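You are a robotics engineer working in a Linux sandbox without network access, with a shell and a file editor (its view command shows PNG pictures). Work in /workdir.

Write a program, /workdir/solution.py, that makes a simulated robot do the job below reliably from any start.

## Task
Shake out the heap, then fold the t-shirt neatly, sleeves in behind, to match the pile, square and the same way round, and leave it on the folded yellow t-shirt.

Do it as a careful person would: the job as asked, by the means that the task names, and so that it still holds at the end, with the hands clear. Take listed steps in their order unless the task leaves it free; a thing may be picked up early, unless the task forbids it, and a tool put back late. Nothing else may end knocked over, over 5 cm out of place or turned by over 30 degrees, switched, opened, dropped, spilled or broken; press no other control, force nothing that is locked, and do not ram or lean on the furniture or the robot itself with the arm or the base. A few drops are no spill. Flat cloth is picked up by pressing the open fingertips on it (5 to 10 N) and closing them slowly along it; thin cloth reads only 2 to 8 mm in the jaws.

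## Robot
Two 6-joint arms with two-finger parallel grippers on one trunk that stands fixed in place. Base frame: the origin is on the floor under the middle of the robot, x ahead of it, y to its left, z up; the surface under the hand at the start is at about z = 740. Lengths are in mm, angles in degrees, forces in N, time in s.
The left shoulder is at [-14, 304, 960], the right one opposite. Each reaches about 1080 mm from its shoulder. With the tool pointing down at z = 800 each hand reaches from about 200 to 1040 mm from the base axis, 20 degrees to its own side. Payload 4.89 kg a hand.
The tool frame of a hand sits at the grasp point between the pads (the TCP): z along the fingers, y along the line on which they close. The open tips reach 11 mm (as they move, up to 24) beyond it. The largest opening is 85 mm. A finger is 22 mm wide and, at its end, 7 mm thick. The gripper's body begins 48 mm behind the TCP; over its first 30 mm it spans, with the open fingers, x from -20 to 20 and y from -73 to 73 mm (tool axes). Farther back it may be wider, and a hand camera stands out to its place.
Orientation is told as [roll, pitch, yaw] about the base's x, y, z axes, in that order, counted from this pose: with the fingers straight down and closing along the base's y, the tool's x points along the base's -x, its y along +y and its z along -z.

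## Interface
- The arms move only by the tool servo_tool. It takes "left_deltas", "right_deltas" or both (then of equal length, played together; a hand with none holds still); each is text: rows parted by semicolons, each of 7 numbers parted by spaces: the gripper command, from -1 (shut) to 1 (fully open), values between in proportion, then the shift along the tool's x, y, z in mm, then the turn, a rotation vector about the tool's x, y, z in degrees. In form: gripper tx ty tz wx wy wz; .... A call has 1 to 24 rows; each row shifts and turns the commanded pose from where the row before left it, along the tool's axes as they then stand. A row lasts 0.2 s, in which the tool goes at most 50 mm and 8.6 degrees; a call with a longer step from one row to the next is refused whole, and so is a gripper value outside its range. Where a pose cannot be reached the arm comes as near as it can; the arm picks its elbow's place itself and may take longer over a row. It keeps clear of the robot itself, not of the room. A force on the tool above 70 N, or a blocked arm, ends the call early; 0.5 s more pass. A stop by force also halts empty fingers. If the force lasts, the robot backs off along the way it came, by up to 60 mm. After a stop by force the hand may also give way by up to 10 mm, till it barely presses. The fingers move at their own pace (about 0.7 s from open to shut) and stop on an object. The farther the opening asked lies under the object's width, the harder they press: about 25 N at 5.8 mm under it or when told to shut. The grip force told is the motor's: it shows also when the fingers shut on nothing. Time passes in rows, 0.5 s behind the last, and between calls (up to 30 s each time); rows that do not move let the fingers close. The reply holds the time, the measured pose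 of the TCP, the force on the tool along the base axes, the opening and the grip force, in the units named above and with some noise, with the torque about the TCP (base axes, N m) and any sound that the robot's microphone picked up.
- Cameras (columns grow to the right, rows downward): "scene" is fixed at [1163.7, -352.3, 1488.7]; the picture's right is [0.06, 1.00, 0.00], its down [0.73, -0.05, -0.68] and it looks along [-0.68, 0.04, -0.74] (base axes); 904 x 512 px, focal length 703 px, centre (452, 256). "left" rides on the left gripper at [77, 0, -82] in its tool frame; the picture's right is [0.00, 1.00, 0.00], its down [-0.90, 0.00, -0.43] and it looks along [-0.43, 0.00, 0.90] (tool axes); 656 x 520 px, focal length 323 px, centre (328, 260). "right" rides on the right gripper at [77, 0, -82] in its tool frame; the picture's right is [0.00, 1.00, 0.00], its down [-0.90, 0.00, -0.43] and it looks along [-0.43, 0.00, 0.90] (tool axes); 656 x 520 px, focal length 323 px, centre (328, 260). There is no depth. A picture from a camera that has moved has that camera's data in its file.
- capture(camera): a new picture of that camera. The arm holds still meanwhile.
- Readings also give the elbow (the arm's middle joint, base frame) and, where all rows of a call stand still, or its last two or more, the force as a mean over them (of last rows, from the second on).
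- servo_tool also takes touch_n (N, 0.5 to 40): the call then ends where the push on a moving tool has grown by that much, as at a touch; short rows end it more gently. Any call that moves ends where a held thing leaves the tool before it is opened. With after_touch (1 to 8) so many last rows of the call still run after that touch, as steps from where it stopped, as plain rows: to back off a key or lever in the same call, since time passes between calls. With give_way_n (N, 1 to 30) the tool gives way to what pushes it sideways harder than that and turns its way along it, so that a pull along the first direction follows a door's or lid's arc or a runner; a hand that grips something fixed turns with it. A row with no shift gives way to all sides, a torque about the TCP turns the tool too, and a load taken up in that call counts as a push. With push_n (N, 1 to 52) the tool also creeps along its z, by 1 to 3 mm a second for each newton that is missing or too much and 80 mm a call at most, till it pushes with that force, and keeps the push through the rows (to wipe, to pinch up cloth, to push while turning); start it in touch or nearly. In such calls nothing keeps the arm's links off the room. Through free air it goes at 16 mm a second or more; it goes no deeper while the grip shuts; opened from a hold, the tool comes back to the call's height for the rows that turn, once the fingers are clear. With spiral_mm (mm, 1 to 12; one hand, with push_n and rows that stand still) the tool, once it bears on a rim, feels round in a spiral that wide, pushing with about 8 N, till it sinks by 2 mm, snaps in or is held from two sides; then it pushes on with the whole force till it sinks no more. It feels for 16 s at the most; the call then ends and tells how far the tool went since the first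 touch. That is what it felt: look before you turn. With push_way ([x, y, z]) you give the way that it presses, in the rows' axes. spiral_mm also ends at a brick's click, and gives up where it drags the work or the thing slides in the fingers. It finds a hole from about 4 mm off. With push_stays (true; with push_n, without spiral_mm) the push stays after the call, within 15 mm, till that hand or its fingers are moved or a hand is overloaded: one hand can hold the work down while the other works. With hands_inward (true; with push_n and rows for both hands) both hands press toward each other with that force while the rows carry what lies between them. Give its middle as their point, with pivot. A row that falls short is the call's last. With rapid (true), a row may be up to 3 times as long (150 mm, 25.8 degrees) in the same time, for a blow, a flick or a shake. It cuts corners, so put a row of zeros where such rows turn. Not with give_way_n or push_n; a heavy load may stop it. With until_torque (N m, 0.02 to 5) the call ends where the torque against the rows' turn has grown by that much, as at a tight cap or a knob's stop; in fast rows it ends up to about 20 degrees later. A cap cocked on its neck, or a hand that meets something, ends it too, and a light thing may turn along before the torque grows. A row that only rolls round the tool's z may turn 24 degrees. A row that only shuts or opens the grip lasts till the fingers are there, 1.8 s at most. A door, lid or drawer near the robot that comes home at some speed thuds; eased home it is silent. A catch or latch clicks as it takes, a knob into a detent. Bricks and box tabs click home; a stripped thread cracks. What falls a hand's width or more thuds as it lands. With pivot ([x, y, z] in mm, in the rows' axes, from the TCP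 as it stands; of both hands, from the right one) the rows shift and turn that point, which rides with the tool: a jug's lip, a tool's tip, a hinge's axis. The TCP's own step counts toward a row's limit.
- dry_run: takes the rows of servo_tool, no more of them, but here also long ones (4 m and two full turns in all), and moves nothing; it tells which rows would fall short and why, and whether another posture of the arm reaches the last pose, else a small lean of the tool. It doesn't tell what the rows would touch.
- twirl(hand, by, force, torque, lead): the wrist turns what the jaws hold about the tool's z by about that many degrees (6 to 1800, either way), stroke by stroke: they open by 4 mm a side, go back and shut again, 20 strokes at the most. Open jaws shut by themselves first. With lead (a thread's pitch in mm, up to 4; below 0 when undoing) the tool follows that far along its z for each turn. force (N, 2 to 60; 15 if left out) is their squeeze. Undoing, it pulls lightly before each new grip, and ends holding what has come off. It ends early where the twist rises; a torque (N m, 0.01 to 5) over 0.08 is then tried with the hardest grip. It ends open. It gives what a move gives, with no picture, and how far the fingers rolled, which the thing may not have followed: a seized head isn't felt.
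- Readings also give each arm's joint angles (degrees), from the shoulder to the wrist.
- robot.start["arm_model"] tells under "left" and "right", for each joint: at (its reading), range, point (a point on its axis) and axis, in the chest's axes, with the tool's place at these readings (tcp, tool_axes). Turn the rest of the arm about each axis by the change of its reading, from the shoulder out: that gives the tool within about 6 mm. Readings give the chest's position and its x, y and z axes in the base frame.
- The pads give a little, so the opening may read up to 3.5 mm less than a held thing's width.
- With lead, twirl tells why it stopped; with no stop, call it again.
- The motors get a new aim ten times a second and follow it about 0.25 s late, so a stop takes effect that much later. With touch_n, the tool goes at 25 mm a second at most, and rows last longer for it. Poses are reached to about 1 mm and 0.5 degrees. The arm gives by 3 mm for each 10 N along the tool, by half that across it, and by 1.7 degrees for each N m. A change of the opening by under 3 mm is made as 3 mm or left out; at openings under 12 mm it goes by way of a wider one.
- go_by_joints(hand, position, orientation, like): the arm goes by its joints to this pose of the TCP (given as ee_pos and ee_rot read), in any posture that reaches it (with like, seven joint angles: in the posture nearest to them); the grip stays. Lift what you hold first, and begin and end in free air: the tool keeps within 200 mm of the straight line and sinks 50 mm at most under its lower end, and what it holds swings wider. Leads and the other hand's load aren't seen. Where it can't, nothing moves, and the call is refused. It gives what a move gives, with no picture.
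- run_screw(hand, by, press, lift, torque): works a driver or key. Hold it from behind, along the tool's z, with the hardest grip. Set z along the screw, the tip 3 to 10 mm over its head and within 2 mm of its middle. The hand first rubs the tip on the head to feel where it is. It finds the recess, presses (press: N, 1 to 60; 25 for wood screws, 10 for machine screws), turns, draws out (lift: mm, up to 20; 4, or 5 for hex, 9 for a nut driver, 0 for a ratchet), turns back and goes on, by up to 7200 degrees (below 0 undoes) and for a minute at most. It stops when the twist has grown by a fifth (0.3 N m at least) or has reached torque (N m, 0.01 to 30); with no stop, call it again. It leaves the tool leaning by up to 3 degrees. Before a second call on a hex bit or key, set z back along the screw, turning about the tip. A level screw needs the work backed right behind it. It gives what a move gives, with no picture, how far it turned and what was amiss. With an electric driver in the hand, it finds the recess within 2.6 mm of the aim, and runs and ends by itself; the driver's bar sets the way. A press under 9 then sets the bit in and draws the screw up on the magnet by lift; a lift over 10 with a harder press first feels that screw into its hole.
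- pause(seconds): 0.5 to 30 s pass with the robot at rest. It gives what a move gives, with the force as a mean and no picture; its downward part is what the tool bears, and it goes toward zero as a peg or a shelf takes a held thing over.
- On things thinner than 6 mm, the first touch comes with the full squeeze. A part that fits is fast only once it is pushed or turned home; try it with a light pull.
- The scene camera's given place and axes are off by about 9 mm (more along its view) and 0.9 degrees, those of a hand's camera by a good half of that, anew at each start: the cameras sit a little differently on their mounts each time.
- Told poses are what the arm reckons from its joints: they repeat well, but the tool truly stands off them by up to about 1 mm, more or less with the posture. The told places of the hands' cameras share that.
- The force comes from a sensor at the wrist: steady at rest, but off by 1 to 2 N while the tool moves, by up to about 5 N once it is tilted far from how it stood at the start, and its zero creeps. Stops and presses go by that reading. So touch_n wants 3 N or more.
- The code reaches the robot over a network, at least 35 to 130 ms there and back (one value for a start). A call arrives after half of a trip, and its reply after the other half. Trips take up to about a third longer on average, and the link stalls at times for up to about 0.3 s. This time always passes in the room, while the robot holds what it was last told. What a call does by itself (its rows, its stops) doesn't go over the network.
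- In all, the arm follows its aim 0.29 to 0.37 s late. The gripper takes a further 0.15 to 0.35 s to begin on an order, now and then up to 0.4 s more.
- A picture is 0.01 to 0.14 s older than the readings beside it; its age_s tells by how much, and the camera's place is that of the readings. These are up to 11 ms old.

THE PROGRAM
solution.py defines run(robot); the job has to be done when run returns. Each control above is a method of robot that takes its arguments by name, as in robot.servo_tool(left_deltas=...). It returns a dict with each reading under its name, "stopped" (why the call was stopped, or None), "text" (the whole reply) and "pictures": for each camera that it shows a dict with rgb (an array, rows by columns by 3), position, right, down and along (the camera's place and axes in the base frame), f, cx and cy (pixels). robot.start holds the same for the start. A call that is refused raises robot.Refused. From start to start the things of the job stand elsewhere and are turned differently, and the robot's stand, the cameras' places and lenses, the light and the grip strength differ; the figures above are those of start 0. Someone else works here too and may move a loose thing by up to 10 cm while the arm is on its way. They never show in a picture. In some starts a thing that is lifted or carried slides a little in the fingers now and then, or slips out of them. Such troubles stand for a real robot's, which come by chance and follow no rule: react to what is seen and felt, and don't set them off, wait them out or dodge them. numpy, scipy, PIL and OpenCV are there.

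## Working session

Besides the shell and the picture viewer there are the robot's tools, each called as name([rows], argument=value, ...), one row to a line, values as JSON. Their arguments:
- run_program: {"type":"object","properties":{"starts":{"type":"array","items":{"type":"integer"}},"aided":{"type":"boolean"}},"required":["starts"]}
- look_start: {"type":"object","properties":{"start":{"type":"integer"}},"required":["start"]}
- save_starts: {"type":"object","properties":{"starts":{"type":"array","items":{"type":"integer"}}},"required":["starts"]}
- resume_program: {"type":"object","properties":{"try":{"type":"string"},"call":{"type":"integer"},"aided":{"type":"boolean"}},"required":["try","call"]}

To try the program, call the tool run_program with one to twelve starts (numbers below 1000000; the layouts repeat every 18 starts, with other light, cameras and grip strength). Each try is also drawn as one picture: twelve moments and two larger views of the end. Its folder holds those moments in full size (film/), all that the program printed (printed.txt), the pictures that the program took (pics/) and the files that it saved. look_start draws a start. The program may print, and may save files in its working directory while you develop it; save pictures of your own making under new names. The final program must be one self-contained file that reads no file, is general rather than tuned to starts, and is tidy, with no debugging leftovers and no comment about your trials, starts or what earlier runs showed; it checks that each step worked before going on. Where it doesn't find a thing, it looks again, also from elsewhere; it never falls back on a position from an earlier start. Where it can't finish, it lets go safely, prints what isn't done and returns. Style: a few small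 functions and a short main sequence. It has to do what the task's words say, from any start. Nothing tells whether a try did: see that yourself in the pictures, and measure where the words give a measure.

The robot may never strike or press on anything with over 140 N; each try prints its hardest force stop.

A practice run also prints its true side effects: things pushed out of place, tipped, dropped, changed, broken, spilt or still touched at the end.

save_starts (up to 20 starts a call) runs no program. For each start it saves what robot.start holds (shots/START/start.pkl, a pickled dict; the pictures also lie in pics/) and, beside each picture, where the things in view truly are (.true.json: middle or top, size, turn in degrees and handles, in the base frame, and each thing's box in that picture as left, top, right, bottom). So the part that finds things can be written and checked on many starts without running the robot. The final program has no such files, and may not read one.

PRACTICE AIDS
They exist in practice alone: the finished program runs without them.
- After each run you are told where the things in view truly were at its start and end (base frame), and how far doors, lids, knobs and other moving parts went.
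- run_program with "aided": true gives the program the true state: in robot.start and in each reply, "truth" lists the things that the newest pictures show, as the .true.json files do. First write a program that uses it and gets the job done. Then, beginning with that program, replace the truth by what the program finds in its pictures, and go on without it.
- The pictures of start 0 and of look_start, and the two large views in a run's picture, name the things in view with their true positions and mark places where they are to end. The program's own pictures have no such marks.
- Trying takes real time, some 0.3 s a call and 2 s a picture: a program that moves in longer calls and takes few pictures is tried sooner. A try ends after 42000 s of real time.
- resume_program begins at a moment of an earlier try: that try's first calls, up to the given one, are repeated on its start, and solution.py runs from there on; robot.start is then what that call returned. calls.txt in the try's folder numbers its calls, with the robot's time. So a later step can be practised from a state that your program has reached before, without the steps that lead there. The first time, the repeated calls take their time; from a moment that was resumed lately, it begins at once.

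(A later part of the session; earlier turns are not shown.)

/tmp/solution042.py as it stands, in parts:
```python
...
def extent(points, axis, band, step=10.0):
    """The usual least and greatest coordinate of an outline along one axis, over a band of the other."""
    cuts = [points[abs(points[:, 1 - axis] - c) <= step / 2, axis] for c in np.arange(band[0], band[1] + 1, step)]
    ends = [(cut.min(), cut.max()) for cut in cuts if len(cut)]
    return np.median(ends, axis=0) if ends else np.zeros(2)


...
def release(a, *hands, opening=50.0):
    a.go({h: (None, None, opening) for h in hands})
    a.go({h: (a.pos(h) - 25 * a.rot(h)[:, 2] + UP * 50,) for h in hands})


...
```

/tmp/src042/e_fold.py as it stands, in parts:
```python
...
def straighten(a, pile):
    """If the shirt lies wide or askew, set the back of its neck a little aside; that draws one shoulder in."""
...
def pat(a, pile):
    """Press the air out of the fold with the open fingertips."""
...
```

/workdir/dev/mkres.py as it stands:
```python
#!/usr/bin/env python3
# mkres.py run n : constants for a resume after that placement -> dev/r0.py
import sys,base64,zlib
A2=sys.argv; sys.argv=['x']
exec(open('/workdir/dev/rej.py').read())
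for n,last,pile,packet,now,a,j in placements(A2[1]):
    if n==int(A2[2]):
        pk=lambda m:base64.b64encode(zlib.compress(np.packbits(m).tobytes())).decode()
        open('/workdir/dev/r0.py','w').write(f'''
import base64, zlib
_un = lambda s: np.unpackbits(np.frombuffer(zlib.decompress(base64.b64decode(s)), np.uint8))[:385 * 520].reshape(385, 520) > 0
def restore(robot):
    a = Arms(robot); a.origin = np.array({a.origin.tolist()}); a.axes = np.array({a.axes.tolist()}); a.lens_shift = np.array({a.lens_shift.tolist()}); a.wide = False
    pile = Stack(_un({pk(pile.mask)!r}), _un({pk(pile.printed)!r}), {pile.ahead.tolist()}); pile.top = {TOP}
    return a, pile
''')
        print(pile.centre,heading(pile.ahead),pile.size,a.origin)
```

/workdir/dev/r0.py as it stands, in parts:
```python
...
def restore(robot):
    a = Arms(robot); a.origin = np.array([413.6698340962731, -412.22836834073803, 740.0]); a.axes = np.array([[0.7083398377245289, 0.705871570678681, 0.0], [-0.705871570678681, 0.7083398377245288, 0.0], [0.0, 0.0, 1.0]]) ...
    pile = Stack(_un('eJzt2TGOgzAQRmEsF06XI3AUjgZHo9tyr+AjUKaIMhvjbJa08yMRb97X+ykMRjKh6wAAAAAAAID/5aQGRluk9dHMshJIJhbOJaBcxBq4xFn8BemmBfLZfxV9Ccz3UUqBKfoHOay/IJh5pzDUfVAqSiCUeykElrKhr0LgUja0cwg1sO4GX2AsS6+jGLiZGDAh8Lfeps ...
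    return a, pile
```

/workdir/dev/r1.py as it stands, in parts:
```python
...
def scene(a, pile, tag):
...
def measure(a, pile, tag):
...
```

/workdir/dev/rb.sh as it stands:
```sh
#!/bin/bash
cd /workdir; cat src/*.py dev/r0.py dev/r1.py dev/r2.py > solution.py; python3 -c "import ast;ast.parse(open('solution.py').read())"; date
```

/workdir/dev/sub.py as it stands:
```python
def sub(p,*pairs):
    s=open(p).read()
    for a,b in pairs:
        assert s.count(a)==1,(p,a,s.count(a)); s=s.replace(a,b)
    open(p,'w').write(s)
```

```bash
cd /workdir; cat src/e_fold.py
```

```text
# ---------------------------------------------------------------- folding
SIDE_ROLL = {1: 16.0, -1: 23.0}  # by how much the far and the near fold round and open out
END_ROLL = 38.0                  # what the rounding of the last fold takes
HEM_TAPER = 9.0                  # the hem half is folded narrower, so that it stays hidden
HEM_PINCH = 86.0                 # how far above the hem a side is taken
FLAP_LEAN = 32.0                 # how far the fingers trail as they lay a flap down
HALF_SHIFT = 8.0                 # how far the halves slide sideways on each other while the shirt hangs


def see_again(a, pile, flat):
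    """A close look at the shirt, with the flat cut kept on its neckline."""
    now = see_shirt(a, pile, flat.place(CUT_MIDDLE), 430)
    flat.follow(now)
    return now


def fold_over(a, edge, goal, bite):
    """Turn a flap over, so that this point of its edge comes to lie at the goal, and stroke its edge flat."""
    ahead, opening = unit(goal - edge), bite + 10
    spot = edge + ahead * (bite - opening / 2)
    if spot[0] < 14:
        spot, bite = spot + ahead * (14 - spot[0]), bite + 14 - spot[0]
    pinch(a, {"right": (spot, grip(a, "right", spot, heading(ahead) + 90))}, opening)
    yaw, end = a.yaw("right"), goal - ahead * (bite + 8)
    reach, legs = np.linalg.norm(end - spot) / 2, []
    for share, rise in ((0.12, 0.5), (0.35, 1.0), (0.65, 1.0), (0.9, 0.4), (1.0, 0.0)):
        tips, rotation = a.pose("right", at(spot + (end - spot) * share, 19 + 0.55 * reach * rise), yaw)
        rotation = swing(-FLAP_LEAN * share, heading(ahead)) @ rotation
        legs.append({"right": (tips - tip_reach(SHUT) * rotation[:, 2], rotation)})
    slipped = a.go(*legs, step=25 if reach < 80 else 35) or a.width("right") < EMPTY
    a.go({"right": (None, None, 22.0)})
    a.go({"right": (a.pos("right") + at(ahead * 30, 0),), "step": 15}, {"right": (a.pos("right") + at(ahead * 42, 60),)})
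    if slipped:
        raise Missed("the flap was not carried all the way")


def flap_edge(shape, side, part):
    """How far out, and how far up, the hem or the sleeve of one side is taken."""
    out, v = side * shape[:, 0], shape[:, 1]
    band, spare = (v > 200, 25) if part == "sleeve" else (abs(v - v.min() - HEM_PINCH) < 12, 5)
    level = np.median(v[band & (out > out[band].max() - spare)])
    return out[abs(v - level) < 4].max(), level


def fold_flap(a, pile, flat, side, part, deeper):
    """Turn a part of one side over, to where it belongs by the shirt's shape when flat."""
    out, v = flap_edge(flat.own(see_again(a, pile, flat).edge), side, part)
    flat_out, flat_v = flap_edge(flat.shape, side, part)
    narrower, upward = (2.5, 10) if part == "sleeve" else (HEM_TAPER, 5)
    line = pile.size[0] / 2 - SIDE_ROLL[side] - narrower
    if out - line > 35:
        goal = max(2 * line - flat_out, 6 - pile.size[0] / 2)
        fold_over(a, *flat.place([(side * out, v), (side * goal, flat_v + upward)]), 28 + deeper)


def see_folded(a, pile, collar, height):
    shirt = see_shirt(a, pile, (175, 0), height)
    return Stack(shirt.mask, shirt.printed, collar)


def slide_nearer(a, pile, deeper):
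    """Draw the strip sideways by its near edge; tells whether the left hand now reaches all along it."""
    strip = see_folded(a, pile, (0, 1), 430)
    if not -45 < strip.size[0] - pile.size[0] < 15 or strip.sticks_out() > 25:
        raise Trouble("the sides are not folded in straight")
    spots = {h: strip.place((extent(strip.edge, 0, (v - 5, v + 5))[0] + 12 + deeper, v)) for h, v in zip(HANDS, (115, -125))}
    if max(spot[0] for spot in spots.values()) < 110:
        return True
    goals = {h: (spot[0] - strip.place((0, strip.own(spot)[1]))[0] + 160, spot[1]) for h, spot in spots.items()}
    if not a.reaches("left", *a.pose("left", at(spots["left"], 18))):
        spots, goals = {"right": spots["left"]}, {"right": (140, spots["left"][1])}
    pinch(a, {h: (spot, grip(a, h, spot, heading(strip.ahead))) for h, spot in spots.items()}, 40)
    a.must({h: carry_at(a, h, goal, 6, a.yaw(h)) for h, goal in goals.items()}, step=15)
    release(a, *spots, opening=40)
    return len(spots) == 2


def fold_in_half(a, pile, deeper):
    """Both hands take the shoulders, draw the strip after them and lay its collar half on its hem half."""
    strip = see_folded(a, pile, (0, 1), 430)
    sides = extent(strip.edge, 0, strip.size[1] / 2 - np.array([60, 40])) + (20, -16)
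    spots = [(u, min(extent(strip.edge, 1, (u - 2, u + 2), 4)[1] - 15, strip.size[1] / 2 - 27) - deeper) for u in sides]
    crease = strip.size[1] / 2 - pile.size[1] - END_ROLL
    spots, goals = strip.place(spots), strip.place([(u + HALF_SHIFT, 2 * crease - v) for u, v in spots])
    draw = max(70, -65 - goals[0][1])
    tops, goals = spots + (draw - 58) * strip.ahead, goals + draw * strip.ahead
    line = heading(strip.ahead) - 90
    pinch(a, {"left": (spots[0], grip(a, "left", spots[0], line)), "right": (spots[1], tool(line, -10))}, 40, least=1.6)
    rotation = a.rot("right")

    def stop(places, z):
        return {"left": carry_at(a, "left", places[0], z), "right": tips_at(places[1], z, rotation)}
    a.must(stop(spots, 20), stop(spots + (tops - spots) * 0.25, 100), stop(tops, 130), step=25)
    check_hold(a, *HANDS)
    a.must(*[stop(tops + (goals - tops) * share, 20 + 145 * rise)
             for share, rise in ((0.25, 1.0), (0.5, 1.0), (0.8, 0.45), (0.96, 0.08), (1.0, 0.0))], step=30)
    release(a, *HANDS, opening=30)


def fold(a, pile, shirt):
    """Sides and sleeves onto the back, then in half."""
    a.wide, flat = False, see_shirt(a, pile, shirt.place(CUT_MIDDLE), 430)
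    for side in SIDE_ROLL:
        for part in ("hem", "sleeve"):
            until_gripped(fold_flap, a, pile, flat, side, part)
    if not any(until_gripped(slide_nearer, a, pile) for _ in range(3)):
        raise Trouble("the left hand does not reach the t-shirt")
    until_gripped(fold_in_half, a, pile)


# ---------------------------------------------------------------- onto the pile
# The left hand does not reach the pile's far end, so the collar is swung there. Per row: how far the hands are
# from their farthest place, their height over the pile, and the lean of the left one.
SWING = [(-40, 262, 75), (-115, 262, 74), (-210, 262, 73), (-115, 277, 74), (-35, 285, 76), (0, 152, 71), (-10, 60, 64)]
HANDS_APART = 66.0
PATS = [(0, 30), (22, -10), (-22, -10), (0, -55)]
TOLERANCE, STICKING_OUT = 25.0, 15.0  # the limits of a neat fold


class Crease:
    """Both hands side by side on the folded shirt's crease."""

    def __init__(self, a, packet, bite):
        middle = extent(packet.edge, 0, np.array([20, 40]) - packet.size[1] / 2).mean()
        spots = [(u, extent(packet.edge, 1, (u - 5, u + 5))[0] + bite) for u in middle + np.array([0.5, -0.5]) * HANDS_APART]
        self.spots = left, right = packet.place(spots)
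        self.a, self.middle, self.line, self.span = a, (left + right) / 2, heading(right - left), np.linalg.norm(right - left) + 5

    def take(self):
        """The left hand pinches as upright as it can, and then leans out of the right one's way."""
        a, (left, right) = self.a, self.spots
        a.must({"right": tips_at(right + 110 * way(self.line), 120, tool(self.line)), "step": FAST})
        lean = next((t for t in range(14, 50, 3) if a.reaches("left", *tips_at(left + (8, 0), 0, tool(self.line, t)))
                     and a.can({"left": tips_at(left, 0, tool(self.line, t))})), 50)
        pinch(a, {"left": (left, tool(self.line, lean))}, level=8, least=2.0)
        a.must({"left": tips_at(left, 9, tool(self.line, max(lean, 44)))})
        try:
            pinch(a, {"right": (right, tool(self.line, -7))}, level=8, least=2.0)
        except Missed:
            release(a, "left")
            raise

    def ends(self, middle, line):
        return [middle + side * self.span / 2 * way(line) for side in (-1, 1)]

    def stop(self, middle, z, line, lean, **more):
        a, (left, right) = self.a, self.ends(middle, line)
        toward = a.toward("left", left) + np.interp(line, (44, 46, 70, 85), (10, 0, 0, 15))
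        rotation = tool(line, max(lean, a.lean("left", at(left, z + 10), line)), toward)
        return {"left": tips_at(left, z, rotation), "right": carry_at(a, "right", right, z, line), **more}

    def resting(self, middle, z, line, lean, **more):
        """A stop with the fingers leaning toward the collar, and along the crease as nearly as they took it."""
        for hand, spot, forward, taken in zip(HANDS, self.ends(middle, line), (60, lean), (15, -16)):
            poses = [tips_at(spot, z, swing(forward, line - 90) @ tool(line, taken + change))
                     for change in sorted(range(-50, 51, 5), key=abs)]
            more[hand] = next((pose for pose in poses if self.a.reaches(hand, *pose)), poses[0])
        return more

    def leave(self, back):
        """The left fingers slip out while the right ones still hold."""
        a = self.a
        for hand, opening, path in (("left", 38.0, ((40, 6), (85, 35))), ("right", 34.0, ((6, 30), (15, 70)))):
            a.go({hand: (a.pos(hand) + 4 * UP, None, opening)})
            a.go(*[{hand: (a.pos(hand) + at(along * back, z),)} for along, z in path], step=20)


def see_packet(a, pile):
    packet = see_folded(a, pile, (0, -1), 330)
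    if (abs(packet.size - pile.size - (-16, 14)) > 22).any() or packet.sticks_out() > 18 or area(packet.printed) < area(pile.printed):
        raise Trouble("the fold does not match the pile")
    return packet


def swing_path(a, pile, hold, share):
    """The stops of the swing, at this share of its full length, as far out as the left hand reaches."""
    def stops(far):
        return [hold.stop(pile.place((-2, far + share * along)), pile.top + z, heading(pile.ahead) + 90, lean)
                for along, z, lean in SWING]
    for far in range(32, -60, -4):
        if all(a.reaches("left", *stop["left"]) for stop in stops(far + 6)):
            return stops(far)
    raise Trouble("the left hand does not reach the pile")


def lay_on_pile(a, pile, hold, packet):
    """Swing the collar over the pile's far end, and draw the shirt back until it lies square."""
    last, line = pile.place((-2, 35 - packet.size[1] / 2)), heading(pile.ahead) + 90
    a.go(*a.choose([swing_path(a, pile, hold, share)[1:] for share in (1.0, 0.75)]), step=149)
    a.go(*a.choose([[hold.resting(last, pile.top + z, line, lean, step=20) for z in (28, 23)] for lean in (13, 0)]))
    hold.leave(-pile.ahead)


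def put_on_pile(a, pile, deeper):
    """Hang the folded shirt from its crease and carry it to the pile."""
    packet = see_packet(a, pile)
    hold, line = Crease(a, packet, 13 + deeper / 2), heading(pile.ahead) + 90
    path = swing_path(a, pile, hold, 1.0)
    hold.take()
    a.must(*[hold.stop(hold.middle + shift * packet.ahead, z, hold.line, lean, step=step)
             for shift, z, lean, step in ((0, 25, 46, 12), (30, 110, 46, 25), (65, 272, 50, 30))],
           hold.stop((hold.middle + pile.centre) / 2 - (40, 0), pile.top + 262, (hold.line + line) / 2, 68),
           path[0], {"rows": 2}, step=35)
    check_hold(a, *HANDS)
    lay_on_pile(a, pile, hold, packet)


def see_on_pile(a, pile):
    """The shirt on the pile, and the middle of its collar if that shows."""
    now = see_pile(a, [pile.centre, *SEARCH], pile.top + 18)
    return now, now.find_collar(now.view, pile.top + 8)


def straighten(a, pile):
    """If the shirt lies wide or askew, set the back of its neck a little aside; that draws one shoulder in."""
    now, collar = see_on_pile(a, pile)
    if collar is None:
        return
    edge, u = pile.own(now.place(now.edge)), pile.own(collar)[0]
    askew, v = extent(edge, 0, (60, 80)).mean() + u, extent(edge, 1, (u - 10, u + 10))[1] - 10
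    if abs(askew) > TOLERANCE or np.ptp(edge[:, 0]) - pile.size[0] > TOLERANCE:
        spot, shift = pile.place((u, v)), -np.copysign(np.clip(0.6 * abs(askew), 15, 24), askew)
        rotation = a.pose("right", at(spot, pile.top + 90), heading(pile.ahead))[1]
        pinch(a, {"right": (spot, rotation)}, 30, pile.top + 6, least=0)
        a.go(*[{"right": tips_at(pile.place((u + du, v + dv)), pile.top + z, rotation)}
               for du, dv, z in ((0, -4, 47), (shift, -4, 47), (shift, -1, 10))], step=15)
        release(a, "right", opening=42)


def pat(a, pile):
    """Press the air out of the fold with the open fingertips."""
    rotation = tool(heading(pile.ahead))
    for spot in pile.place(PATS):
        above, on = ({"right": (*tips_at(spot, pile.top + z, rotation, OPEN), OPEN)} for z in (58, 13))
        a.must(above, step=70)
        a.go(on, step=8, touch_n=4)
        a.go(above)


def flaws(a, pile, margin):
    """What is amiss with the shirt on the pile, with this margin kept to the limits of a neat fold."""
    (now, collar), limit = see_on_pile(a, pile), TOLERANCE - margin
    if collar is None or area(now.printed) < 1.15 * area(pile.printed):
        return ["its front does not show on top"]
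    own = now.own(MAP_POINTS) - now.own(collar)
    plain = ((distance_from(~now.mask) > 28) & (distance_from(now.printed) > 13)
             & (np.linalg.norm(own + (0, 20), axis=-1) > 72) & ((abs(own[..., 0]) > 16) | (own[..., 1] > -150)))
    found = {"it is too large": (np.ptp(now.edge, axis=0) - np.ptp(pile.edge, axis=0)).max() > limit,
             "it overhangs the pile": (abs(pile.own(now.place(now.edge))) - pile.size / 2).max() > limit,
             "a part sticks out": now.sticks_out() > STICKING_OUT - margin,
             "its collar is out of place": (abs(pile.own(collar) - (-1, pile.size[1] / 2 - 2)) > (limit, 16)).any(),
             "it is creased": area(crease_map(now.view, pile.top + 8) & plain) > 150}
    return [flaw for flaw, there in found.items() if there]


def fetch_from_pile(a, pile):
    """Take the shirt off the pile, if it lies on it or against it."""
    on_table = blobs(colour_maps(look_down(a, *OVERVIEW))[0] & beside(pile), 20000)
    now = see_pile(a, [pile.centre, *SEARCH], pile.top)
    if on_table and distance_from(now.mask)[on_table[0]].min() > 25:
        return now
    for part in (now.mask, *blobs(now.mask & (distance_from(pile.mask) > 25), 2000)):
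        spot = MAP_POINTS[part][distance_from(~part)[part].argmax()]
        level = feel(a, spot, pile.top + 55, -10)
        if level > pile.top + 5 or level < pile.top - 15:
            shake_out(a, (spot, grip(a, "right", spot, heading(pile.ahead))), level)
            return see_pile(a, [pile.centre, *SEARCH], pile.top)
    return now


# ---------------------------------------------------------------- the job
MARGINS = [2, 2, 2, 0, 0, 0, 0, 0]  # for each attempt, the margin kept to the limits of a neat fold
LAST_REFOLD = 2000.0                # the shirt is not taken off the pile later than this
LAST_BEGINNING = 2700.0             # no attempt is begun later than this


def attempt(a, pile, margin):
    fold(a, pile, spread(a, pile))
    pile = see_pile(a, [pile.centre, *SEARCH], pile.top)
    until_gripped(put_on_pile, a, pile)
    straighten(a, pile)
    pat(a, pile)
    amiss = flaws(a, pile, margin)
    if amiss:
        raise Untidy(", ".join(amiss))


def keep_trying(a, pile):
    """A fold that did not come out neat is shaken out and begun anew."""
    for number, margin in enumerate(MARGINS, 1):
        try:
            return attempt(a, pile if number == 1 else fetch_from_pile(a, pile), margin)
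        except Trouble as trouble:
            let_go(a)
            if number == len(MARGINS) or a.state["clock"] > (LAST_REFOLD if isinstance(trouble, Untidy) else LAST_BEGINNING):
                raise


def run(robot):
    a = Arms(robot)
    try:
        find_table(a)
        keep_trying(a, find_pile(a))
    except Trouble as trouble:
        let_go(a)
        print("The t-shirt is not neatly folded on the pile:", trouble)
```

```bash
cd /workdir; cat dev/r1.py; head -c 600 dev/r0.py; echo; cat dev/rv.py; cat dev/fin.py; ls runs | tail -8; cat runs/043*/printed.txt runs/044*/printed.txt runs/045*/printed.txt
```

```text
import time
np.set_printoptions(precision=1, suppress=True, linewidth=200)
T0 = time.time(); N = [0]
def show(st, v, z, s=1.2, rects=((0, (255, 0, 0)), (25, (0, 0, 255)))):
    U, V = np.meshgrid(np.arange(-140, 140, 1 / s), np.arange(155, -150, -1 / s))
    g = st.place(np.dstack([U, V])); px = v.project(np.dstack([g, np.full(U.shape, z)])).astype(np.float32)
    im = cv2.remap(v.rgb, px[..., 0], px[..., 1], cv2.INTER_CUBIC)[..., ::-1].copy()
    for d, c in rects:
        w, h = st.size / 2 + d; cv2.rectangle(im, (int((140 - w) * s), int((155 - h) * s)), (int((140 + w) * s), int((155 + h) * s)), c, 1)
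    return im
def scene(a, pile, tag):
    r = a.robot.capture(camera='scene'); p = r['pictures']['scene']; N[0] += 1
    v = View(p['rgb'], a.local(p['position']), a.axes.T @ np.array([p['right'], p['down'], p['along']], float).T, p['f'], np.array([p['cx'], p['cy']]))
    c = v.project(at(pile.centre, 60)); s = 0.0021 * np.linalg.norm(v.origin - at(pile.centre, 60)) * 500 / p['f']
    im = cv2.warpAffine(p['rgb'][..., ::-1], np.array([[s, 0, 168 - s * c[0]], [0, s, 183 - s * c[1]]]), (336, 366), flags=cv2.INTER_CUBIC)
    cv2.putText(im, tag, (3, 14), 0, .5, (255, 0, 0), 1); cv2.imwrite('m%02d.png' % N[0], im)
    for t in r.get('truth') or []:
        if t['name'] == 'yellow pile': print('      PILE', pile.own(a.local(t['top'])[:2]), t['yaw'])
        if 'printed' in t['name']:
            own = lambda q: np.round(np.c_[pile.own(a.local(np.atleast_2d(q))[:, :2]), a.local(np.atleast_2d(q))[:, 2] - pile.top]).astype(int).tolist()
            print('      TRUE hem', own(t['own_corners'][:2]), 'slv', own(t['own_corners'][2:]), 'neck', own(t['neck']), 'corners', own(t['corners']), 'thick', round(t['top_z'] - a.origin[2] - pile.top))
def measure(a, pile, tag):
    now = see_pile(a, [pile.centre, *SEARCH], pile.top + 18); e = pile.own(now.place(now.edge)); N[0] += 1
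    collar = now.find_collar(now.view, pile.top + 8); collar = pile.centre if collar is None else collar
    own = now.own(MAP_POINTS) - now.own(collar)
    plain = ((distance_from(~now.mask) > 28) & (distance_from(now.printed) > 13) & (np.linalg.norm(own + (0, 20), axis=-1) > 72) & ((abs(own[..., 0]) > 16) | (own[..., 1] > -150)))
    print('%-10s t=%.0f wall=%.0f' % (tag, a.state['clock'], time.time() - T0), 'more', (np.ptp(now.edge, axis=0) - np.ptp(pile.edge, axis=0)).round(),
          'LRFC', np.round([-e[:, 0].min() - pile.size[0] / 2, e[:, 0].max() - pile.size[0] / 2, -e[:, 1].min() - pile.size[1] / 2, e[:, 1].max() - pile.size[1] / 2]),
          'out %.0f turn %.1f' % (now.sticks_out(), wrap(heading(now.ahead) - heading(pile.ahead))), 'collar', (pile.own(collar) - (0, pile.size[1] / 2)).round(),
          'crease', area(crease_map(now.view, pile.top + 8) & plain), 'W', *[extent(e, 0, (v - 5, v + 5)).round().astype(int) for v in (-90, -45, 0, 45, 80)])
    im = show(pile, now.view, pile.top + 8); cv2.putText(im, tag, (3, 14), 0, .5, (255, 0, 0), 1); cv2.imwrite('m%02d.png' % N[0], im)
    now.collar = collar
    return now
def force(a): return np.array(a.state['right_contact_force']) @ a.axes

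import base64, zlib
_un = lambda s: np.unpackbits(np.frombuffer(zlib.decompress(base64.b64decode(s)), np.uint8))[:385 * 520].reshape(385, 520) > 0
def restore(robot):
    a = Arms(robot); a.origin = np.array([413.6698340962731, -412.22836834073803, 740.0]); a.axes = np.array([[0.7083398377245289, 0.705871570678681, 0.0], [-0.705871570678681, 0.7083398377245288, 0.0], [0.0, 0.0, 1.0]]); a.lens_shift = np.array([1.555753940519128, -3.0608763317562184, 1.5174659192735973]); a.wide = False
    pile = Stack(_un('eJzt2TGOgzAQRmEsF06XI3AUjgZHo9tyr+AjUKaIMhvjbJa08yMRb97X+ykMRjKh6wAAAAAAAID/5aQGRluk9d
import sys,glob,cv2,numpy as np
d=sys.argv[1] if len(sys.argv)>1 else sorted(glob.glob('/workdir/runs/*'))[-1]
ims=[cv2.resize(cv2.imread(f),(336,366)) for f in sorted(glob.glob(d+'/m*.png'))]
ims+=[ims[0]*0]*(-len(ims)%5)
cv2.imwrite('/tmp/a.png',np.vstack([np.hstack(ims[k:k+5]) for k in range(0,len(ims),5)])); print(d)
import sys; A4=sys.argv; sys.argv=['x']
exec(open('/workdir/dev/rej.py').read())
ims=[]
for run in A4[2:]:
    for n,last,pile,packet,first,a,j in placements(run):
        k=[num(f) for f in a.fs].index(n); second=pile_of(a.v(a.fs[k+1]),TOP+18)
        for tag,now in (('laid',first),('END ' if k+2==len(a.fs) else 'then',second)):
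            see_pile=lambda *x:now
            fl=flaws(None,pile,0); e=pile.own(now.place(now.edge))
            collar=now.find_collar(now.view,TOP+8); collar=pile.own(pile.centre if collar is None else collar)-(0,pile.size[1]/2)
            print(run[-2:],'%4d'%n,tag,'tug' if num(a.fs[k+1])-n>16 else '   ','more',(np.ptp(now.edge,axis=0)-np.ptp(pile.edge,axis=0)).round(),
              'LRFC',np.round([-e[:,0].min()-pile.size[0]/2,e[:,0].max()-pile.size[0]/2,-e[:,1].min()-pile.size[1]/2,e[:,1].max()-pile.size[1]/2]),
              'out %.0f turn %.1f'%(now.sticks_out(),wrap(heading(now.ahead)-heading(pile.ahead))),'collar',collar.round(),[x[-7:] for x in fl])
            im=show(pile,now.view,TOP+8,1.1); cv2.putText(im,'%s %s %s'%(run[-2:],tag,[x[-7:] for x in fl]),(3,14),0,.45,(0,0,0),1); ims.append(im)
cv2.imwrite(A4[1],tile(ims,6))
042_start67
042_start68
042_start69
042_start70
042_start71
043_start67
044_start67
045_start67
start      t=314 wall=1773 more [ 9. 10.] LRFC [15. -2.  2. 12.] out 8 turn 3.6 collar [-23.   2.] crease 0.0 W [-86  84] [-90  86] [-99  88] [-107   90] [-105   87]
      PILE [-4.   3.5] -145.0
      TRUE hem [[-4, 74, 10], [38, 57, 23]] slv [[43, 35, 16], [-8, 35, 11]] neck [[-21, 104, 2]] corners [[76, -104, 14], [81, 112, 12], [-103, 90, -2], [-73, -111, 16]] thick 41
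solution.py:1190: RuntimeWarning: invalid value encountered in arccos
  print('pinch', u, v, 'lean', np.degrees(np.arccos(-rotation[2, 2])).round(), a.width('right'), force(a), a.pos('right'))
pinch -22.6790240902429 74.08097355236374 lean nan 2.4 [ 0.3 -0.6  3.4] [265.6 404.9  80.6]
None [ 0.3 -0.   0.3] 1.9
      PILE [-4.   3.5] -145.0
      TRUE hem [[-5, 73, 8], [36, 59, 21]] slv [[44, 35, 16], [-8, 35, 11]] neck [[-5, 101, 48]] corners [[77, -103, 15], [66, 118, 12], [-96, 85, 6], [-75, -110, 16]] thick 60
[-0.1  0.4  4. ]
relaid     t=332 wall=1920 more [11.  8.] LRFC [11.  4.  0. 10.] out 10 turn 1.4 collar [-13.   0.] crease 0.0 W [-87  83] [-88  86] [-93  89] [-100   96] [-104   94]
      PILE [-4.   3.5] -145.0
      TRUE hem [[-5, 72, 8], [43, 56, 18]] slv [[47, 32, 17], [-6, 35, 12]] neck [[-13, 103, 12]] corners [[77, -105, 14], [87, 110, 9], [-103, 87, 4], [-75, -110, 14]] thick 40
start      t=314 wall=1 more [9. 8.] LRFC [15. -2.  2. 10.] out 8 turn 3.6 collar [-23.   1.] crease 0.0 W [-86  83] [-90  85] [-98  88] [-107   90] [-105   87]
pinch -64.57825662106492 76.08097355236374 1.9 [0.9 0.1 3.9] [272.6 444.8  79.9]
None [0.2 0.5 0.3] 1.9
      PILE [-4.   3.5] -145.0
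      TRUE hem [[-6, 73, 9], [37, 58, 23]] slv [[44, 35, 16], [-8, 35, 11]] neck [[-29, 100, 2]] corners [[77, -103, 15], [73, 117, 15], [-92, 81, 21], [-75, -111, 14]] thick 47
[-0.  -0.3  4.7]
relaid     t=328 wall=85 more [5. 8.] LRFC [14. -3.  2. 10.] out 9 turn 2.8 collar [-20.   6.] crease 60.0 W [-88  84] [-89  85] [-95  89] [-99  89] [-106   87]
      PILE [-4.   3.5] -145.0
      TRUE hem [[1, 69, 10], [38, 57, 23]] slv [[45, 35, 16], [-5, 34, 11]] neck [[-22, 103, 2]] corners [[76, -104, 15], [78, 115, 13], [-105, 85, 0], [-75, -111, 12]] thick 41
start      t=314 wall=1 more [9. 8.] LRFC [15. -2.  2. 10.] out 8 turn 3.6 collar [-23.   1.] crease 0.0 W [-86  83] [-90  85] [-98  88] [-107   90] [-105   87]
pinch -22.578256621064927 72.08097355236374 4.5 [0.9 0.9 5.7] [263.8 406.2  80.9]
None [0.3 0.6 0. ] 4.5
      PILE [-4.   3.5] -145.0
      TRUE hem [[4, 68, 32], [37, 60, 17]] slv [[45, 36, 14], [-3, 34, 23]] neck [[-3, 97, 43]] corners [[77, -102, 16], [59, 121, 12], [-43, 95, 1], [-79, -97, 19]] thick 65
[-0.5  0.8  6.6]
relaid     t=331 wall=141 more [2. 8.] LRFC [-2.  7. -3. 11.] out 5 turn -2.8 collar [ 6. -8.] crease 152.0 W [-85  83] [-88  87] [-89  93] [-89  99] [-90  98]
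      PILE [-4.   3.5] -145.0
      TRUE hem [[-4, 71, 10], [48, 56, 14]] slv [[53, 31, 17], [4, 36, 16]] neck [[6, 105, 9]] corners [[78, -104, 15], [92, 110, 7], [-66, 107, 2], [-79, -99, 17]] thick 44
```

```bash
cd /workdir; cat src/a_core.py
```

```text
"""Shake out the t-shirt, fold it like those on the pile and lay it on top of them."""
import cv2
import numpy as np
from scipy import ndimage, signal
from scipy.optimize import least_squares
from scipy.spatial.transform import Rotation


class Trouble(Exception):
    """A step did not work."""


class Missed(Trouble):
    """A pinch came up empty; the cloth lies much as it did."""


class Untidy(Trouble):
    """The shirt is on the pile, but not neatly."""


# ---------------------------------------------------------------- geometry
UP = np.array([0.0, 0.0, 1.0])
DOWN = np.diag([-1.0, 1.0, -1.0])


def unit(v):
    v = np.asarray(v, float)
    return v / max(np.linalg.norm(v), 1e-9)


def heading(v):
    return float(np.degrees(np.arctan2(v[1], v[0])))


def way(angle):
    return np.array([np.cos(np.radians(angle)), np.sin(np.radians(angle))])


def wrap(angle, period=360.0):
    return (angle + period / 2) % period - period / 2


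def at(xy, z):
    return np.array([xy[0], xy[1], z], float)


def turn_z(angle):
    return Rotation.from_euler("z", angle, degrees=True).as_matrix()


def swing(tilt, toward):
    """The turn that swings what points down toward this heading."""
    return Rotation.from_rotvec(tilt * at(way(toward - 90), 0), degrees=True).as_matrix()


def tool(yaw, tilt=0.0, toward=None):
    """Fingers down and turned by yaw, then their tips swung by tilt toward a heading."""
    return swing(tilt, yaw if toward is None else toward) @ turn_z(yaw) @ DOWN


def yaw_of(rotation):
    return wrap(heading(rotation[:, 1]) - 90)


def spin_between(start, end):
    """The turn from one rotation of the tool to another, the way round that the wrist can go."""
    spin = Rotation.from_matrix(start.T @ end).as_rotvec(degrees=True)
    change = yaw_of(end) - yaw_of(start)
    return spin - 360 * unit(spin) if abs(change) > 120 and change * (start @ spin)[2] < 0 else spin


def extent(points, axis, band, step=10.0):
    """The usual least and greatest coordinate of an outline along one axis, over a band of the other."""
    cuts = [points[abs(points[:, 1 - axis] - c) <= step / 2, axis] for c in np.arange(band[0], band[1] + 1, step)]
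    ends = [(cut.min(), cut.max()) for cut in cuts if len(cut)]
    return np.median(ends, axis=0) if ends else np.zeros(2)


# ---------------------------------------------------------------- the robot
HANDS = ("left", "right")
OPEN, SHUT = 85.0, 0.0
ARM_BASE = {"left": (60.0, 420.0, 0.0), "right": (60.0, -420.0, 0.0)}
ARM_SPAN = {"left": 798.0, "right": 750.0}
WRIST_SIDE = {"left": 127.0, "right": -127.0}
WRIST_OUT, WRIST_DROP = 100.0, 242.0
SURFACE = 740.0


def tip_reach(opening):
    """How far the fingertips stand beyond the TCP at this opening."""
    return 57.15 * np.sqrt(1 - ((opening / 2 - 5.1) / 57.15) ** 2) - 32.6


def as_text(rows):
    return "; ".join(" ".join("%.3f" % x for x in row) for row in rows)


class View:
    """A picture with its camera's pose."""

    def __init__(self, rgb, origin, axes, f, centre):
        self.rgb, self.origin, self.axes, self.f, self.centre = rgb, origin, axes, f, centre

    def project(self, points):
        local = (np.asarray(points, float) - self.origin) @ self.axes
        return self.centre + self.f * local[..., :2] / np.maximum(local[..., 2:], 1.0)

    def sample(self, image, grid, z, outside=0.0):
        """The values that an image of this view has on a grid of places at height z."""
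        pixels = self.project(np.dstack([grid, np.full(grid.shape[:2], z)])).astype(np.float32)
        return cv2.remap(image.astype(np.float32), pixels[..., 0], pixels[..., 1], cv2.INTER_LINEAR, borderValue=outside)


class Arms:
    """The robot in the table's frame: x from its near edge inward, y to the left, z up from its top."""

    def __init__(self, robot):
        self.robot, self.state = robot, dict(robot.start)
        self.origin, self.axes = SURFACE * UP, np.eye(3)
        self.opening = {h: OPEN for h in HANDS}
        self.lens_shift = np.zeros(3)  # the right camera's offset from its given place, in its own axes
        self.wide = True               # whether the left wrist keeps wide of the right shoulder

    def local(self, point):
        return (np.asarray(point, float) - self.origin) @ self.axes

    def pos(self, hand):
        return self.local(self.state[hand + "_ee_pos"])

    def rot(self, hand):
        return self.axes.T @ Rotation.from_euler("xyz", self.state[hand + "_ee_rot"], degrees=True).as_matrix() @ DOWN

    def yaw(self, hand):
        return yaw_of(self.rot(hand))

    def width(self, hand):
        return float(self.state[hand + "_grip_width"])

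    def base(self, hand):
        return self.local(np.add(self.robot.start["chest position"], ARM_BASE[hand]))

    def look(self):
        picture = self.robot.capture(camera="right")["pictures"]["right"]
        axes = self.axes.T @ np.array([picture["right"], picture["down"], picture["along"]], float).T
        return View(picture["rgb"], self.local(picture["position"]) + axes @ self.lens_shift, axes,
                    picture["f"], np.array([picture["cx"], picture["cy"]]) - 0.5)

    def rows(self, stops, step):
        """The rows of straight legs. A stop maps a hand to (position, rotation, opening), where None keeps what was;
        it may also give its own "step" in mm a row, or its least number of "rows"."""
        hands = [h for h in HANDS if any(h in stop for stop in stops)]
        now = {h: (self.pos(h), self.rot(h), self.opening[h]) for h in hands}
        rows = {h: [] for h in hands}
        for stop in stops:
            goal = {h: [old if new is None else new for new, old in zip((*stop.get(h, ()), None, None, None), now[h])]
                    for h in hands}
            shift = {h: goal[h][0] - now[h][0] for h in hands}
            spin = {h: spin_between(now[h][1], goal[h][1]) for h in hands}
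            pace = stop.get("step", step)
            need = max(max(np.linalg.norm(shift[h]) / pace, np.linalg.norm(spin[h]) / max(8.0, pace / 6.0)) for h in hands)
            count = max(stop.get("rows", 1), int(np.ceil(need)))
            for h in hands:
                command = np.clip(2 * goal[h][2] / OPEN - 1, -1, 1)
                for k in range(count):
                    axes = now[h][1] @ Rotation.from_rotvec(spin[h] * k / count, degrees=True).as_matrix()
                    rows[h].append((command, *(shift[h] @ axes / count), *(spin[h] / count)))
            now = goal
        return {h: np.array(rows[h]) for h in hands}

    def go(self, *stops, step=45.0, **options):
        """Play the legs; tells why the robot stopped early, if it did."""
        rows = self.rows(stops, step)
        every = np.vstack(list(rows.values()))
        if np.linalg.norm(every[:, 1:4], axis=1).max() > 49.9 or np.linalg.norm(every[:, 4:], axis=1).max() > 8.5:
            options["rapid"] = True
        for first in range(0, len(every) // len(rows), 24):
            part = {h: r[first:first + 24] for h, r in rows.items()}
            try:
                self.state.update(self.robot.servo_tool(**{h + "_deltas": as_text(r) for h, r in part.items()}, **options))
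            except self.robot.Refused as refusal:
                return str(refusal)
            self.opening.update({h: (r[-1, 0] + 1) * OPEN / 2 for h, r in part.items()})
            if self.state["stopped"]:
                return self.state["stopped"]
            if "out of reach" in self.state["text"]:
                return "a pose was out of reach"
        return None

    def must(self, *stops, **options):
        reason = self.go(*stops, **options)
        if reason:
            raise Trouble(reason)

    def can(self, *stops):
        """Would the arms get through these legs?"""
        rows = self.rows([{h: stop[h] for h in HANDS if h in stop} for stop in stops], 140.0)
        return "fall short" not in self.robot.dry_run(**{h + "_deltas": as_text(r[:24]) for h, r in rows.items()})["text"]

    def choose(self, options):
        """The first list of stops that the arms get through, or else the last one."""
        return next((stops for stops in options[:-1] if self.can(*stops)), options[-1])

    def reaches(self, hand, point, rotation):
        """Is this pose within the arm's length?"""
        wrist = point - WRIST_DROP * rotation[:, 2] - self.base(hand)
        aside = np.arcsin(np.clip(WRIST_SIDE[hand] / np.linalg.norm(wrist[:2]), -1, 1))
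        ahead = way(heading(wrist) + np.degrees(aside))
        link = WRIST_OUT * unit([-rotation[2, 2], rotation[:2, 2] @ ahead])
        return np.hypot(wrist[:2] @ ahead - link[0], wrist[2] - link[1]) <= ARM_SPAN[hand]

    def toward(self, hand, point):
        """The heading in which the fingers lean."""
        outward = heading(np.asarray(point)[:2] - self.base(hand)[:2])
        return outward - (np.interp(point[1], (-150, 0, 150), (30, 24, 0)) if hand == "left" and self.wide else 0)

    def lean(self, hand, point, yaw=None):
        """The least tilt of the fingers with which the arm reaches this point."""
        toward = self.toward(hand, point)
        radius = np.linalg.norm(point[:2] - self.base(hand)[:2])
        least = np.interp(point[1], (-30, 100), (42, 24)) if hand == "left" else np.interp(radius, (200, 290), (-20, 0))
        most = np.interp(point[2], (20, 400), (54, 80))
        return next((tilt for tilt in np.arange(least, most, 2.0)
                     if self.reaches(hand, point, tool(toward if yaw is None else yaw, tilt, toward))), most)

    def pose(self, hand, point, yaw=None):
        toward = self.toward(hand, point)
        return point, tool(toward if yaw is None else yaw, self.lean(hand, point, yaw), toward)


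# ---------------------------------------------------------------- seeing, on a map of the table
CELL = 2.0
MAP_CORNER = np.array([-80.0, -340.0])
MAP_POINTS = MAP_CORNER + CELL * np.stack(np.meshgrid(np.arange(385), np.arange(520), indexing="ij"), -1)


def to_cells(points):
    return (np.asarray(points, float) - MAP_CORNER) / CELL


def from_cells(cells):
    return np.asarray(cells, float) * CELL + MAP_CORNER


def values_at(field, points):
    return ndimage.map_coordinates(field, to_cells(points).T, order=1, mode="nearest")


def colour_maps(view, z=4.0):
    """Map masks, at height z, of the yellow cloth, its teal print and the green board; the table counts as white."""
    image = cv2.GaussianBlur(view.rgb.astype(np.float32), (0, 0), 0.7) + 1
    light = image.min(-1)
    r, g, b = np.moveaxis(image / image[light >= np.percentile(light, 70)].mean(0), -1, 0)
    yellow = (b < 0.68 * g) & (g > 0.62 * r) & (g < 0.97 * r) & (r > 0.15)
    teal = (r < 0.79 * g) & (b > 0.70 * g) & (g > 0.25)
    green = (r < 0.92 * g) & (b > 0.80 * g) & (b < 1.03 * g) & (g > 0.22) & (g < 0.65)
    yellow, teal, green = (view.sample(mask, MAP_POINTS, z) > 0.5 for mask in (yellow, teal, green))
    cloth = ndimage.binary_closing(yellow | teal & ndimage.binary_closing(yellow, iterations=8), iterations=2)
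    cloth = ndimage.binary_fill_holes(ndimage.binary_opening(cloth, iterations=2))
    return cloth, cloth & teal, ndimage.binary_opening(green & ~cloth, iterations=2)


def crease_map(view, z):
    """Map mask, at height z, of where the shading changes sharply."""
    shade = view.sample(np.log(cv2.GaussianBlur(view.rgb[..., 0].astype(np.float32), (0, 0), 2.0) + 5), MAP_POINTS, z)
    return np.hypot(*np.gradient(shade, CELL)) > 0.02


def fill(polygon):
    mask = np.zeros(MAP_POINTS.shape[:2], np.uint8)
    cv2.fillPoly(mask, [np.round(to_cells(polygon)[:, ::-1]).astype(np.int32)], 1)
    return mask > 0


def area(mask):
    return mask.sum() * CELL ** 2


def middle_of(mask):
    return MAP_POINTS[mask].mean(0)


def distance_from(mask):
    return CELL * ndimage.distance_transform_edt(~mask)


def blobs(mask, least_area):
    """The connected parts of a map mask, largest first."""
    labels = ndimage.label(mask)[0]
    sizes = np.bincount(labels.ravel())[1:] * CELL ** 2
    return [labels == k + 1 for k in np.argsort(-sizes) if sizes[k] >= least_area]


def outline(mask):
    contour = max(cv2.findContours(mask.astype(np.uint8), cv2.RETR_EXTERNAL, cv2.CHAIN_APPROX_NONE)[0], key=len)
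    return from_cells(contour[:, 0, ::-1])


class Stack:
    """Folded cloth from above, as a rectangle: u runs across it and v toward the collar, from its centre."""

    def __init__(self, mask, printed, collar):
        self.mask, self.printed, edge = mask, printed & mask, outline(mask)
        angle = heading(collar) + wrap(cv2.minAreaRect(edge.astype(np.float32))[2] - heading(collar), 90)
        for _ in range(2):
            self.ahead, self.axes = way(angle), np.array([way(angle - 90), way(angle)])
            own = (edge - middle_of(mask)) @ self.axes.T
            span = np.ptp(own[:, 1]) / 4
            near, far = (extent(own, 0, (v - 20, v + 20)).mean() for v in (-span, span))
            angle -= heading((2 * span, far - near))
        limits = np.array([extent(own, 0, (-80, 70)), (extent(own, 1, (-60, 60))[0], own[:, 1].max())])
        self.centre, self.size = middle_of(mask) + limits.mean(1) @ self.axes, np.ptp(limits, axis=1)
        self.edge = self.own(edge)

    def place(self, points):
        return self.centre + np.asarray(points) @ self.axes

    def own(self, points):
        return (points - self.centre) @ self.axes.T

    def sticks_out(self):
        return (abs(self.edge) - self.size / 2).max()

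    def find_collar(self, view, z):
        """The middle of the half ring that the collar's seams draw at height z, if they show."""
        grid = self.place(np.stack(np.mgrid[-130:131, -110:111], -1) + (0, self.size[1] / 2))
        inner = values_at(distance_from(~self.mask), grid.reshape(-1, 2)).reshape(grid.shape[:2]) > 7
        du, dv = np.gradient(cv2.GaussianBlur(view.sample(np.log(view.rgb[..., 0] + 5.0), grid, z), (0, 0), 1.2))
        seams = inner * (du + 1j * dv) ** 2 / (du ** 2 + dv ** 2 + 0.02 ** 2)
        spokes = np.add.outer(np.arange(-70, 71), 1j * np.arange(-70, 71))
        ring = np.exp(2j * np.angle(spokes)) * ((abs(abs(spokes) - 50) < 15) & (spokes.imag < -10))
        match = signal.correlate(seams, ring, "same").real / abs(ring).sum()
        return grid.reshape(-1, 2)[match.argmax()] if match.max() > 0.14 else None
```

```bash
cd /workdir; cp dev/r0.py /tmp/r0_67.py; python3 - <<'E'
exec(open('dev/sub.py').read())
sub('src/e_fold.py',
 ("extent(edge, 1, (u - 10, u + 10))[1] - 10\n","extent(edge, 1, (u - 10, u + 10))[1] - 28\n"),
 ("30, pile.top + 6, least=0)","32, pile.top + 6, least=0)"),
 ("((0, -4, 47), (shift, -4, 47), (shift, -1, 10))","((0, -4, 45), (shift, -4, 45), (shift, -1, 7))"),
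 ('release(a, "right", opening=42)','release(a, "right", opening=50)'))
E
cat > dev/r2.py <<'E'
def run(robot):
    a, pile = restore(robot); pile.top = 50
    now = measure(a, pile, 'start'); scene(a, pile, 'start')
    straighten(a, pile); now = measure(a, pile, 'tugged'); scene(a, pile, 'tugged')
    pat(a, pile); measure(a, pile, 'patted'); scene(a, pile, 'end')
E
python3 dev/mkres.py runs/031_start55 210; cp dev/r0.py /tmp/r0_55.py; tail -c 300 dev/r0.py; dev/rb.sh; grep -n "def pinch" -A32 src/*.py | head -70
```

```text
[209.97585789 361.45550442] 9.712156767588038 [184.29333603 225.60010029] [ 422.23027959 -413.47843845  740.        ]
AheHUCl1CcA1vXcuDaPDiWh2lG9ijBzG6gKdXEOT77u+HhJBSAAAAAAAAvhlqGpiyfe2zQD93WSA9wApXGO7LNg3wJ6Y0MIf7rtUsMLQpC+zbIwuMSxg4l2MWOJVDFggPsEJgSQM1DfCxSwNjGrikL6GFgS79D/r2TAOvNNCywBAH7tcwcMv2pWx+HgAAAAAAAAAAAAAAAAAAAODvvAF3wyN7'), [0.9856676975629697, 0.16869851801635377]); pile.top = 47.0
    return a, pile
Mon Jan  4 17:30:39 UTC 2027
src/d_spread.py:36:def pinch(a, picks, opening=45.0, level=0.0, least=1.0):
src/d_spread.py-37-    """Press the open fingertips on the cloth and shut them; picks maps a hand to its place and rotation."""
src/d_spread.py-38-    def pose(hand, z):
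src/d_spread.py-39-        return tips_at(picks[hand][0], z, picks[hand][1], opening)
src/d_spread.py-40-    a.must({**{h: (*pose(h, level + 70), opening) for h in picks}, "step": FAST},
src/d_spread.py-41-           {**{h: pose(h, level + 13) for h in picks}, "step": 30})
src/d_spread.py-42-    for hand in picks:
src/d_spread.py-43-        a.go({hand: pose(hand, level - 18)}, step=5, touch_n=5)
src/d_spread.py-44-    press = {h: (a.pos(h) - UP * (1 + 0.35 * opening * abs(picks[h][1][2, 1])),) for h in picks}
src/d_spread.py-45-    a.go(press, {h: (None, None, SHUT) for h in picks})
src/d_spread.py-46-    if min(map(a.width, picks)) < least:
src/d_spread.py-47-        release(a, *picks)
src/d_spread.py-48-        raise Missed("the fingers caught too little cloth")
src/d_spread.py-49-
src/d_spread.py-50-
src/d_spread.py-51-def check_hold(a, *hands):
src/d_spread.py-52-    if min(map(a.width, hands)) < EMPTY:
src/d_spread.py-53-        raise Trouble("the cloth slipped out of a hand")
src/d_spread.py-54-
src/d_spread.py-55-
src/d_spread.py-56-def release(a, *hands, opening=50.0):
src/d_spread.py-57-    a.go({h: (None, None, opening) for h in hands})
src/d_spread.py-58-    a.go({h: (a.pos(h) - 25 * a.rot(h)[:, 2] + UP * 50,) for h in hands})
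src/d_spread.py-59-
src/d_spread.py-60-
src/d_spread.py-61-def let_go(a):
src/d_spread.py-62-    """Lower what the hands hold onto the table, well within its edges."""
src/d_spread.py-63-    held = [h for h in HANDS if a.opening[h] < 15]
src/d_spread.py-64-    if held:
src/d_spread.py-65-        loaded = [h for h in held if a.width(h) >= EMPTY] or held
src/d_spread.py-66-        inward = at(np.maximum((130, -170) - np.min([a.pos(h)[:2] for h in loaded], axis=0), 0), 0)
src/d_spread.py-67-        a.go({h: a.pose(h, a.pos(h) + inward, a.yaw(h)) for h in held})
src/d_spread.py-68-        a.go({h: (at(a.pos(h), min(a.pos(h)[2], 100)),) for h in held})
```

resume_program(try="031_start55", call=176, aided=true)

```text
start 55: the program ran to its end; ended at 356 s after 29 calls; force stops 0; side effects: none; picture: runs/046_start55/film.png
truly, at the start (base frame, mm): yellow pile top [831.0, -301.0, 791.0], turned -126.0 degrees; yellow printed t-shirt middle [572.0, -533.0, 770.0], its own corners (two of the hem, then the upper outer ends) [[627.0, -577.0, 742.0], [584.0, -543.0, 741.0], [618.0, -435.0, 741.0], [561.0, -629.0, 741.0]], the middle of its top edge [529.0, -453.0, 744.0], 20% lying open
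truly, at the end (base frame, mm): yellow pile top [830.0, -300.0, 791.0], turned -126.0 degrees; yellow printed t-shirt middle [817.0, -302.0, 801.0], its own corners (two of the hem, then the upper outer ends) [[915.0, -340.0, 797.0], [880.0, -379.0, 800.0], [821.0, -332.0, 805.0], [839.0, -354.0, 814.0]], the middle of its top edge [908.0, -355.0, 797.0], 29% lying open; folded yellow t-shirt middle [824.0, -301.0, 780.0], turned -125.0 degrees; folded yellow t-shirt middle [840.0, -301.0, 759.0], turned -127.0 degrees; stock board middle [831.0, -301.0, 744.0], turned -126.0 degrees
start      t=314 wall=1902 more [29.  1.] LRFC [16. 21.  1.  3.] out 6 turn 3.2 collar [-16. -10.] crease 0.0 W [-90  88] [-93 106] [-99 112] [-106  110] [-107  104]
      PILE [-4.5  2.8] -126.0
      TRUE hem [[-17, 94, 9], [19, 86, 13]] slv [[23, 14, 14], [29, 42, 24]] neck [[-13, 100, 9]] corners [[-79, -109, 23], [92, -81, 16], [99, 88, -2], [-101, 89, 8]] thick 34
tugged     t=333 wall=2043 more [25.  1.] LRFC [11. 20. -0.  3.] out 5 turn 1.9 collar [-7. -4.] crease 8.0 W [-90  89] [-93 106] [-97 111] [-102  110] [-101  104]
      PILE [-4.5  2.8] -126.0
      TRUE hem [[-20, 95, 7], [33, 88, 9]] slv [[26, 14, 15], [33, 41, 27]] neck [[-3, 99, 8]] corners [[-80, -106, 24], [92, -81, 16], [99, 87, -5], [-98, 87, 9]] thick 34
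patted     t=356 wall=2129 more [24.  1.] LRFC [11. 19. -0.  4.] out 4 turn 2.4 collar [-8. -6.] crease 0.0 W [-90  89] [-93 106] [-98 111] [-102  109] [-101  102]
      PILE [-4.5  2.8] -126.0
      TRUE hem [[-20, 95, 7], [32, 89, 10]] slv [[27, 14, 15], [35, 41, 24]] neck [[-4, 98, 7]] corners [[-81, -107, 24], [93, -82, 15], [101, 87, -7], [-98, 87, 8]] thick 33
```

```bash
cd /workdir; python3 dev/rv.py; tail -32 runs/046_start55/calls.txt | cut -c1-200 | head -16
```

```text
/workdir/runs/046_start55
174 310.7 s servo_tool
175 313.0 s servo_tool
176 313.1 s capture
177 314.2 s servo_tool
178 314.3 s capture
179 314.5 s capture
180 315.7 s servo_tool
181 315.7 s capture
182 318.4 s servo_tool
183 320.0 s servo_tool
184 325.9 s servo_tool
185 328.2 s servo_tool
186 329.9 s servo_tool
187 331.0 s servo_tool
188 333.3 s servo_tool
189 333.4 s capture
```

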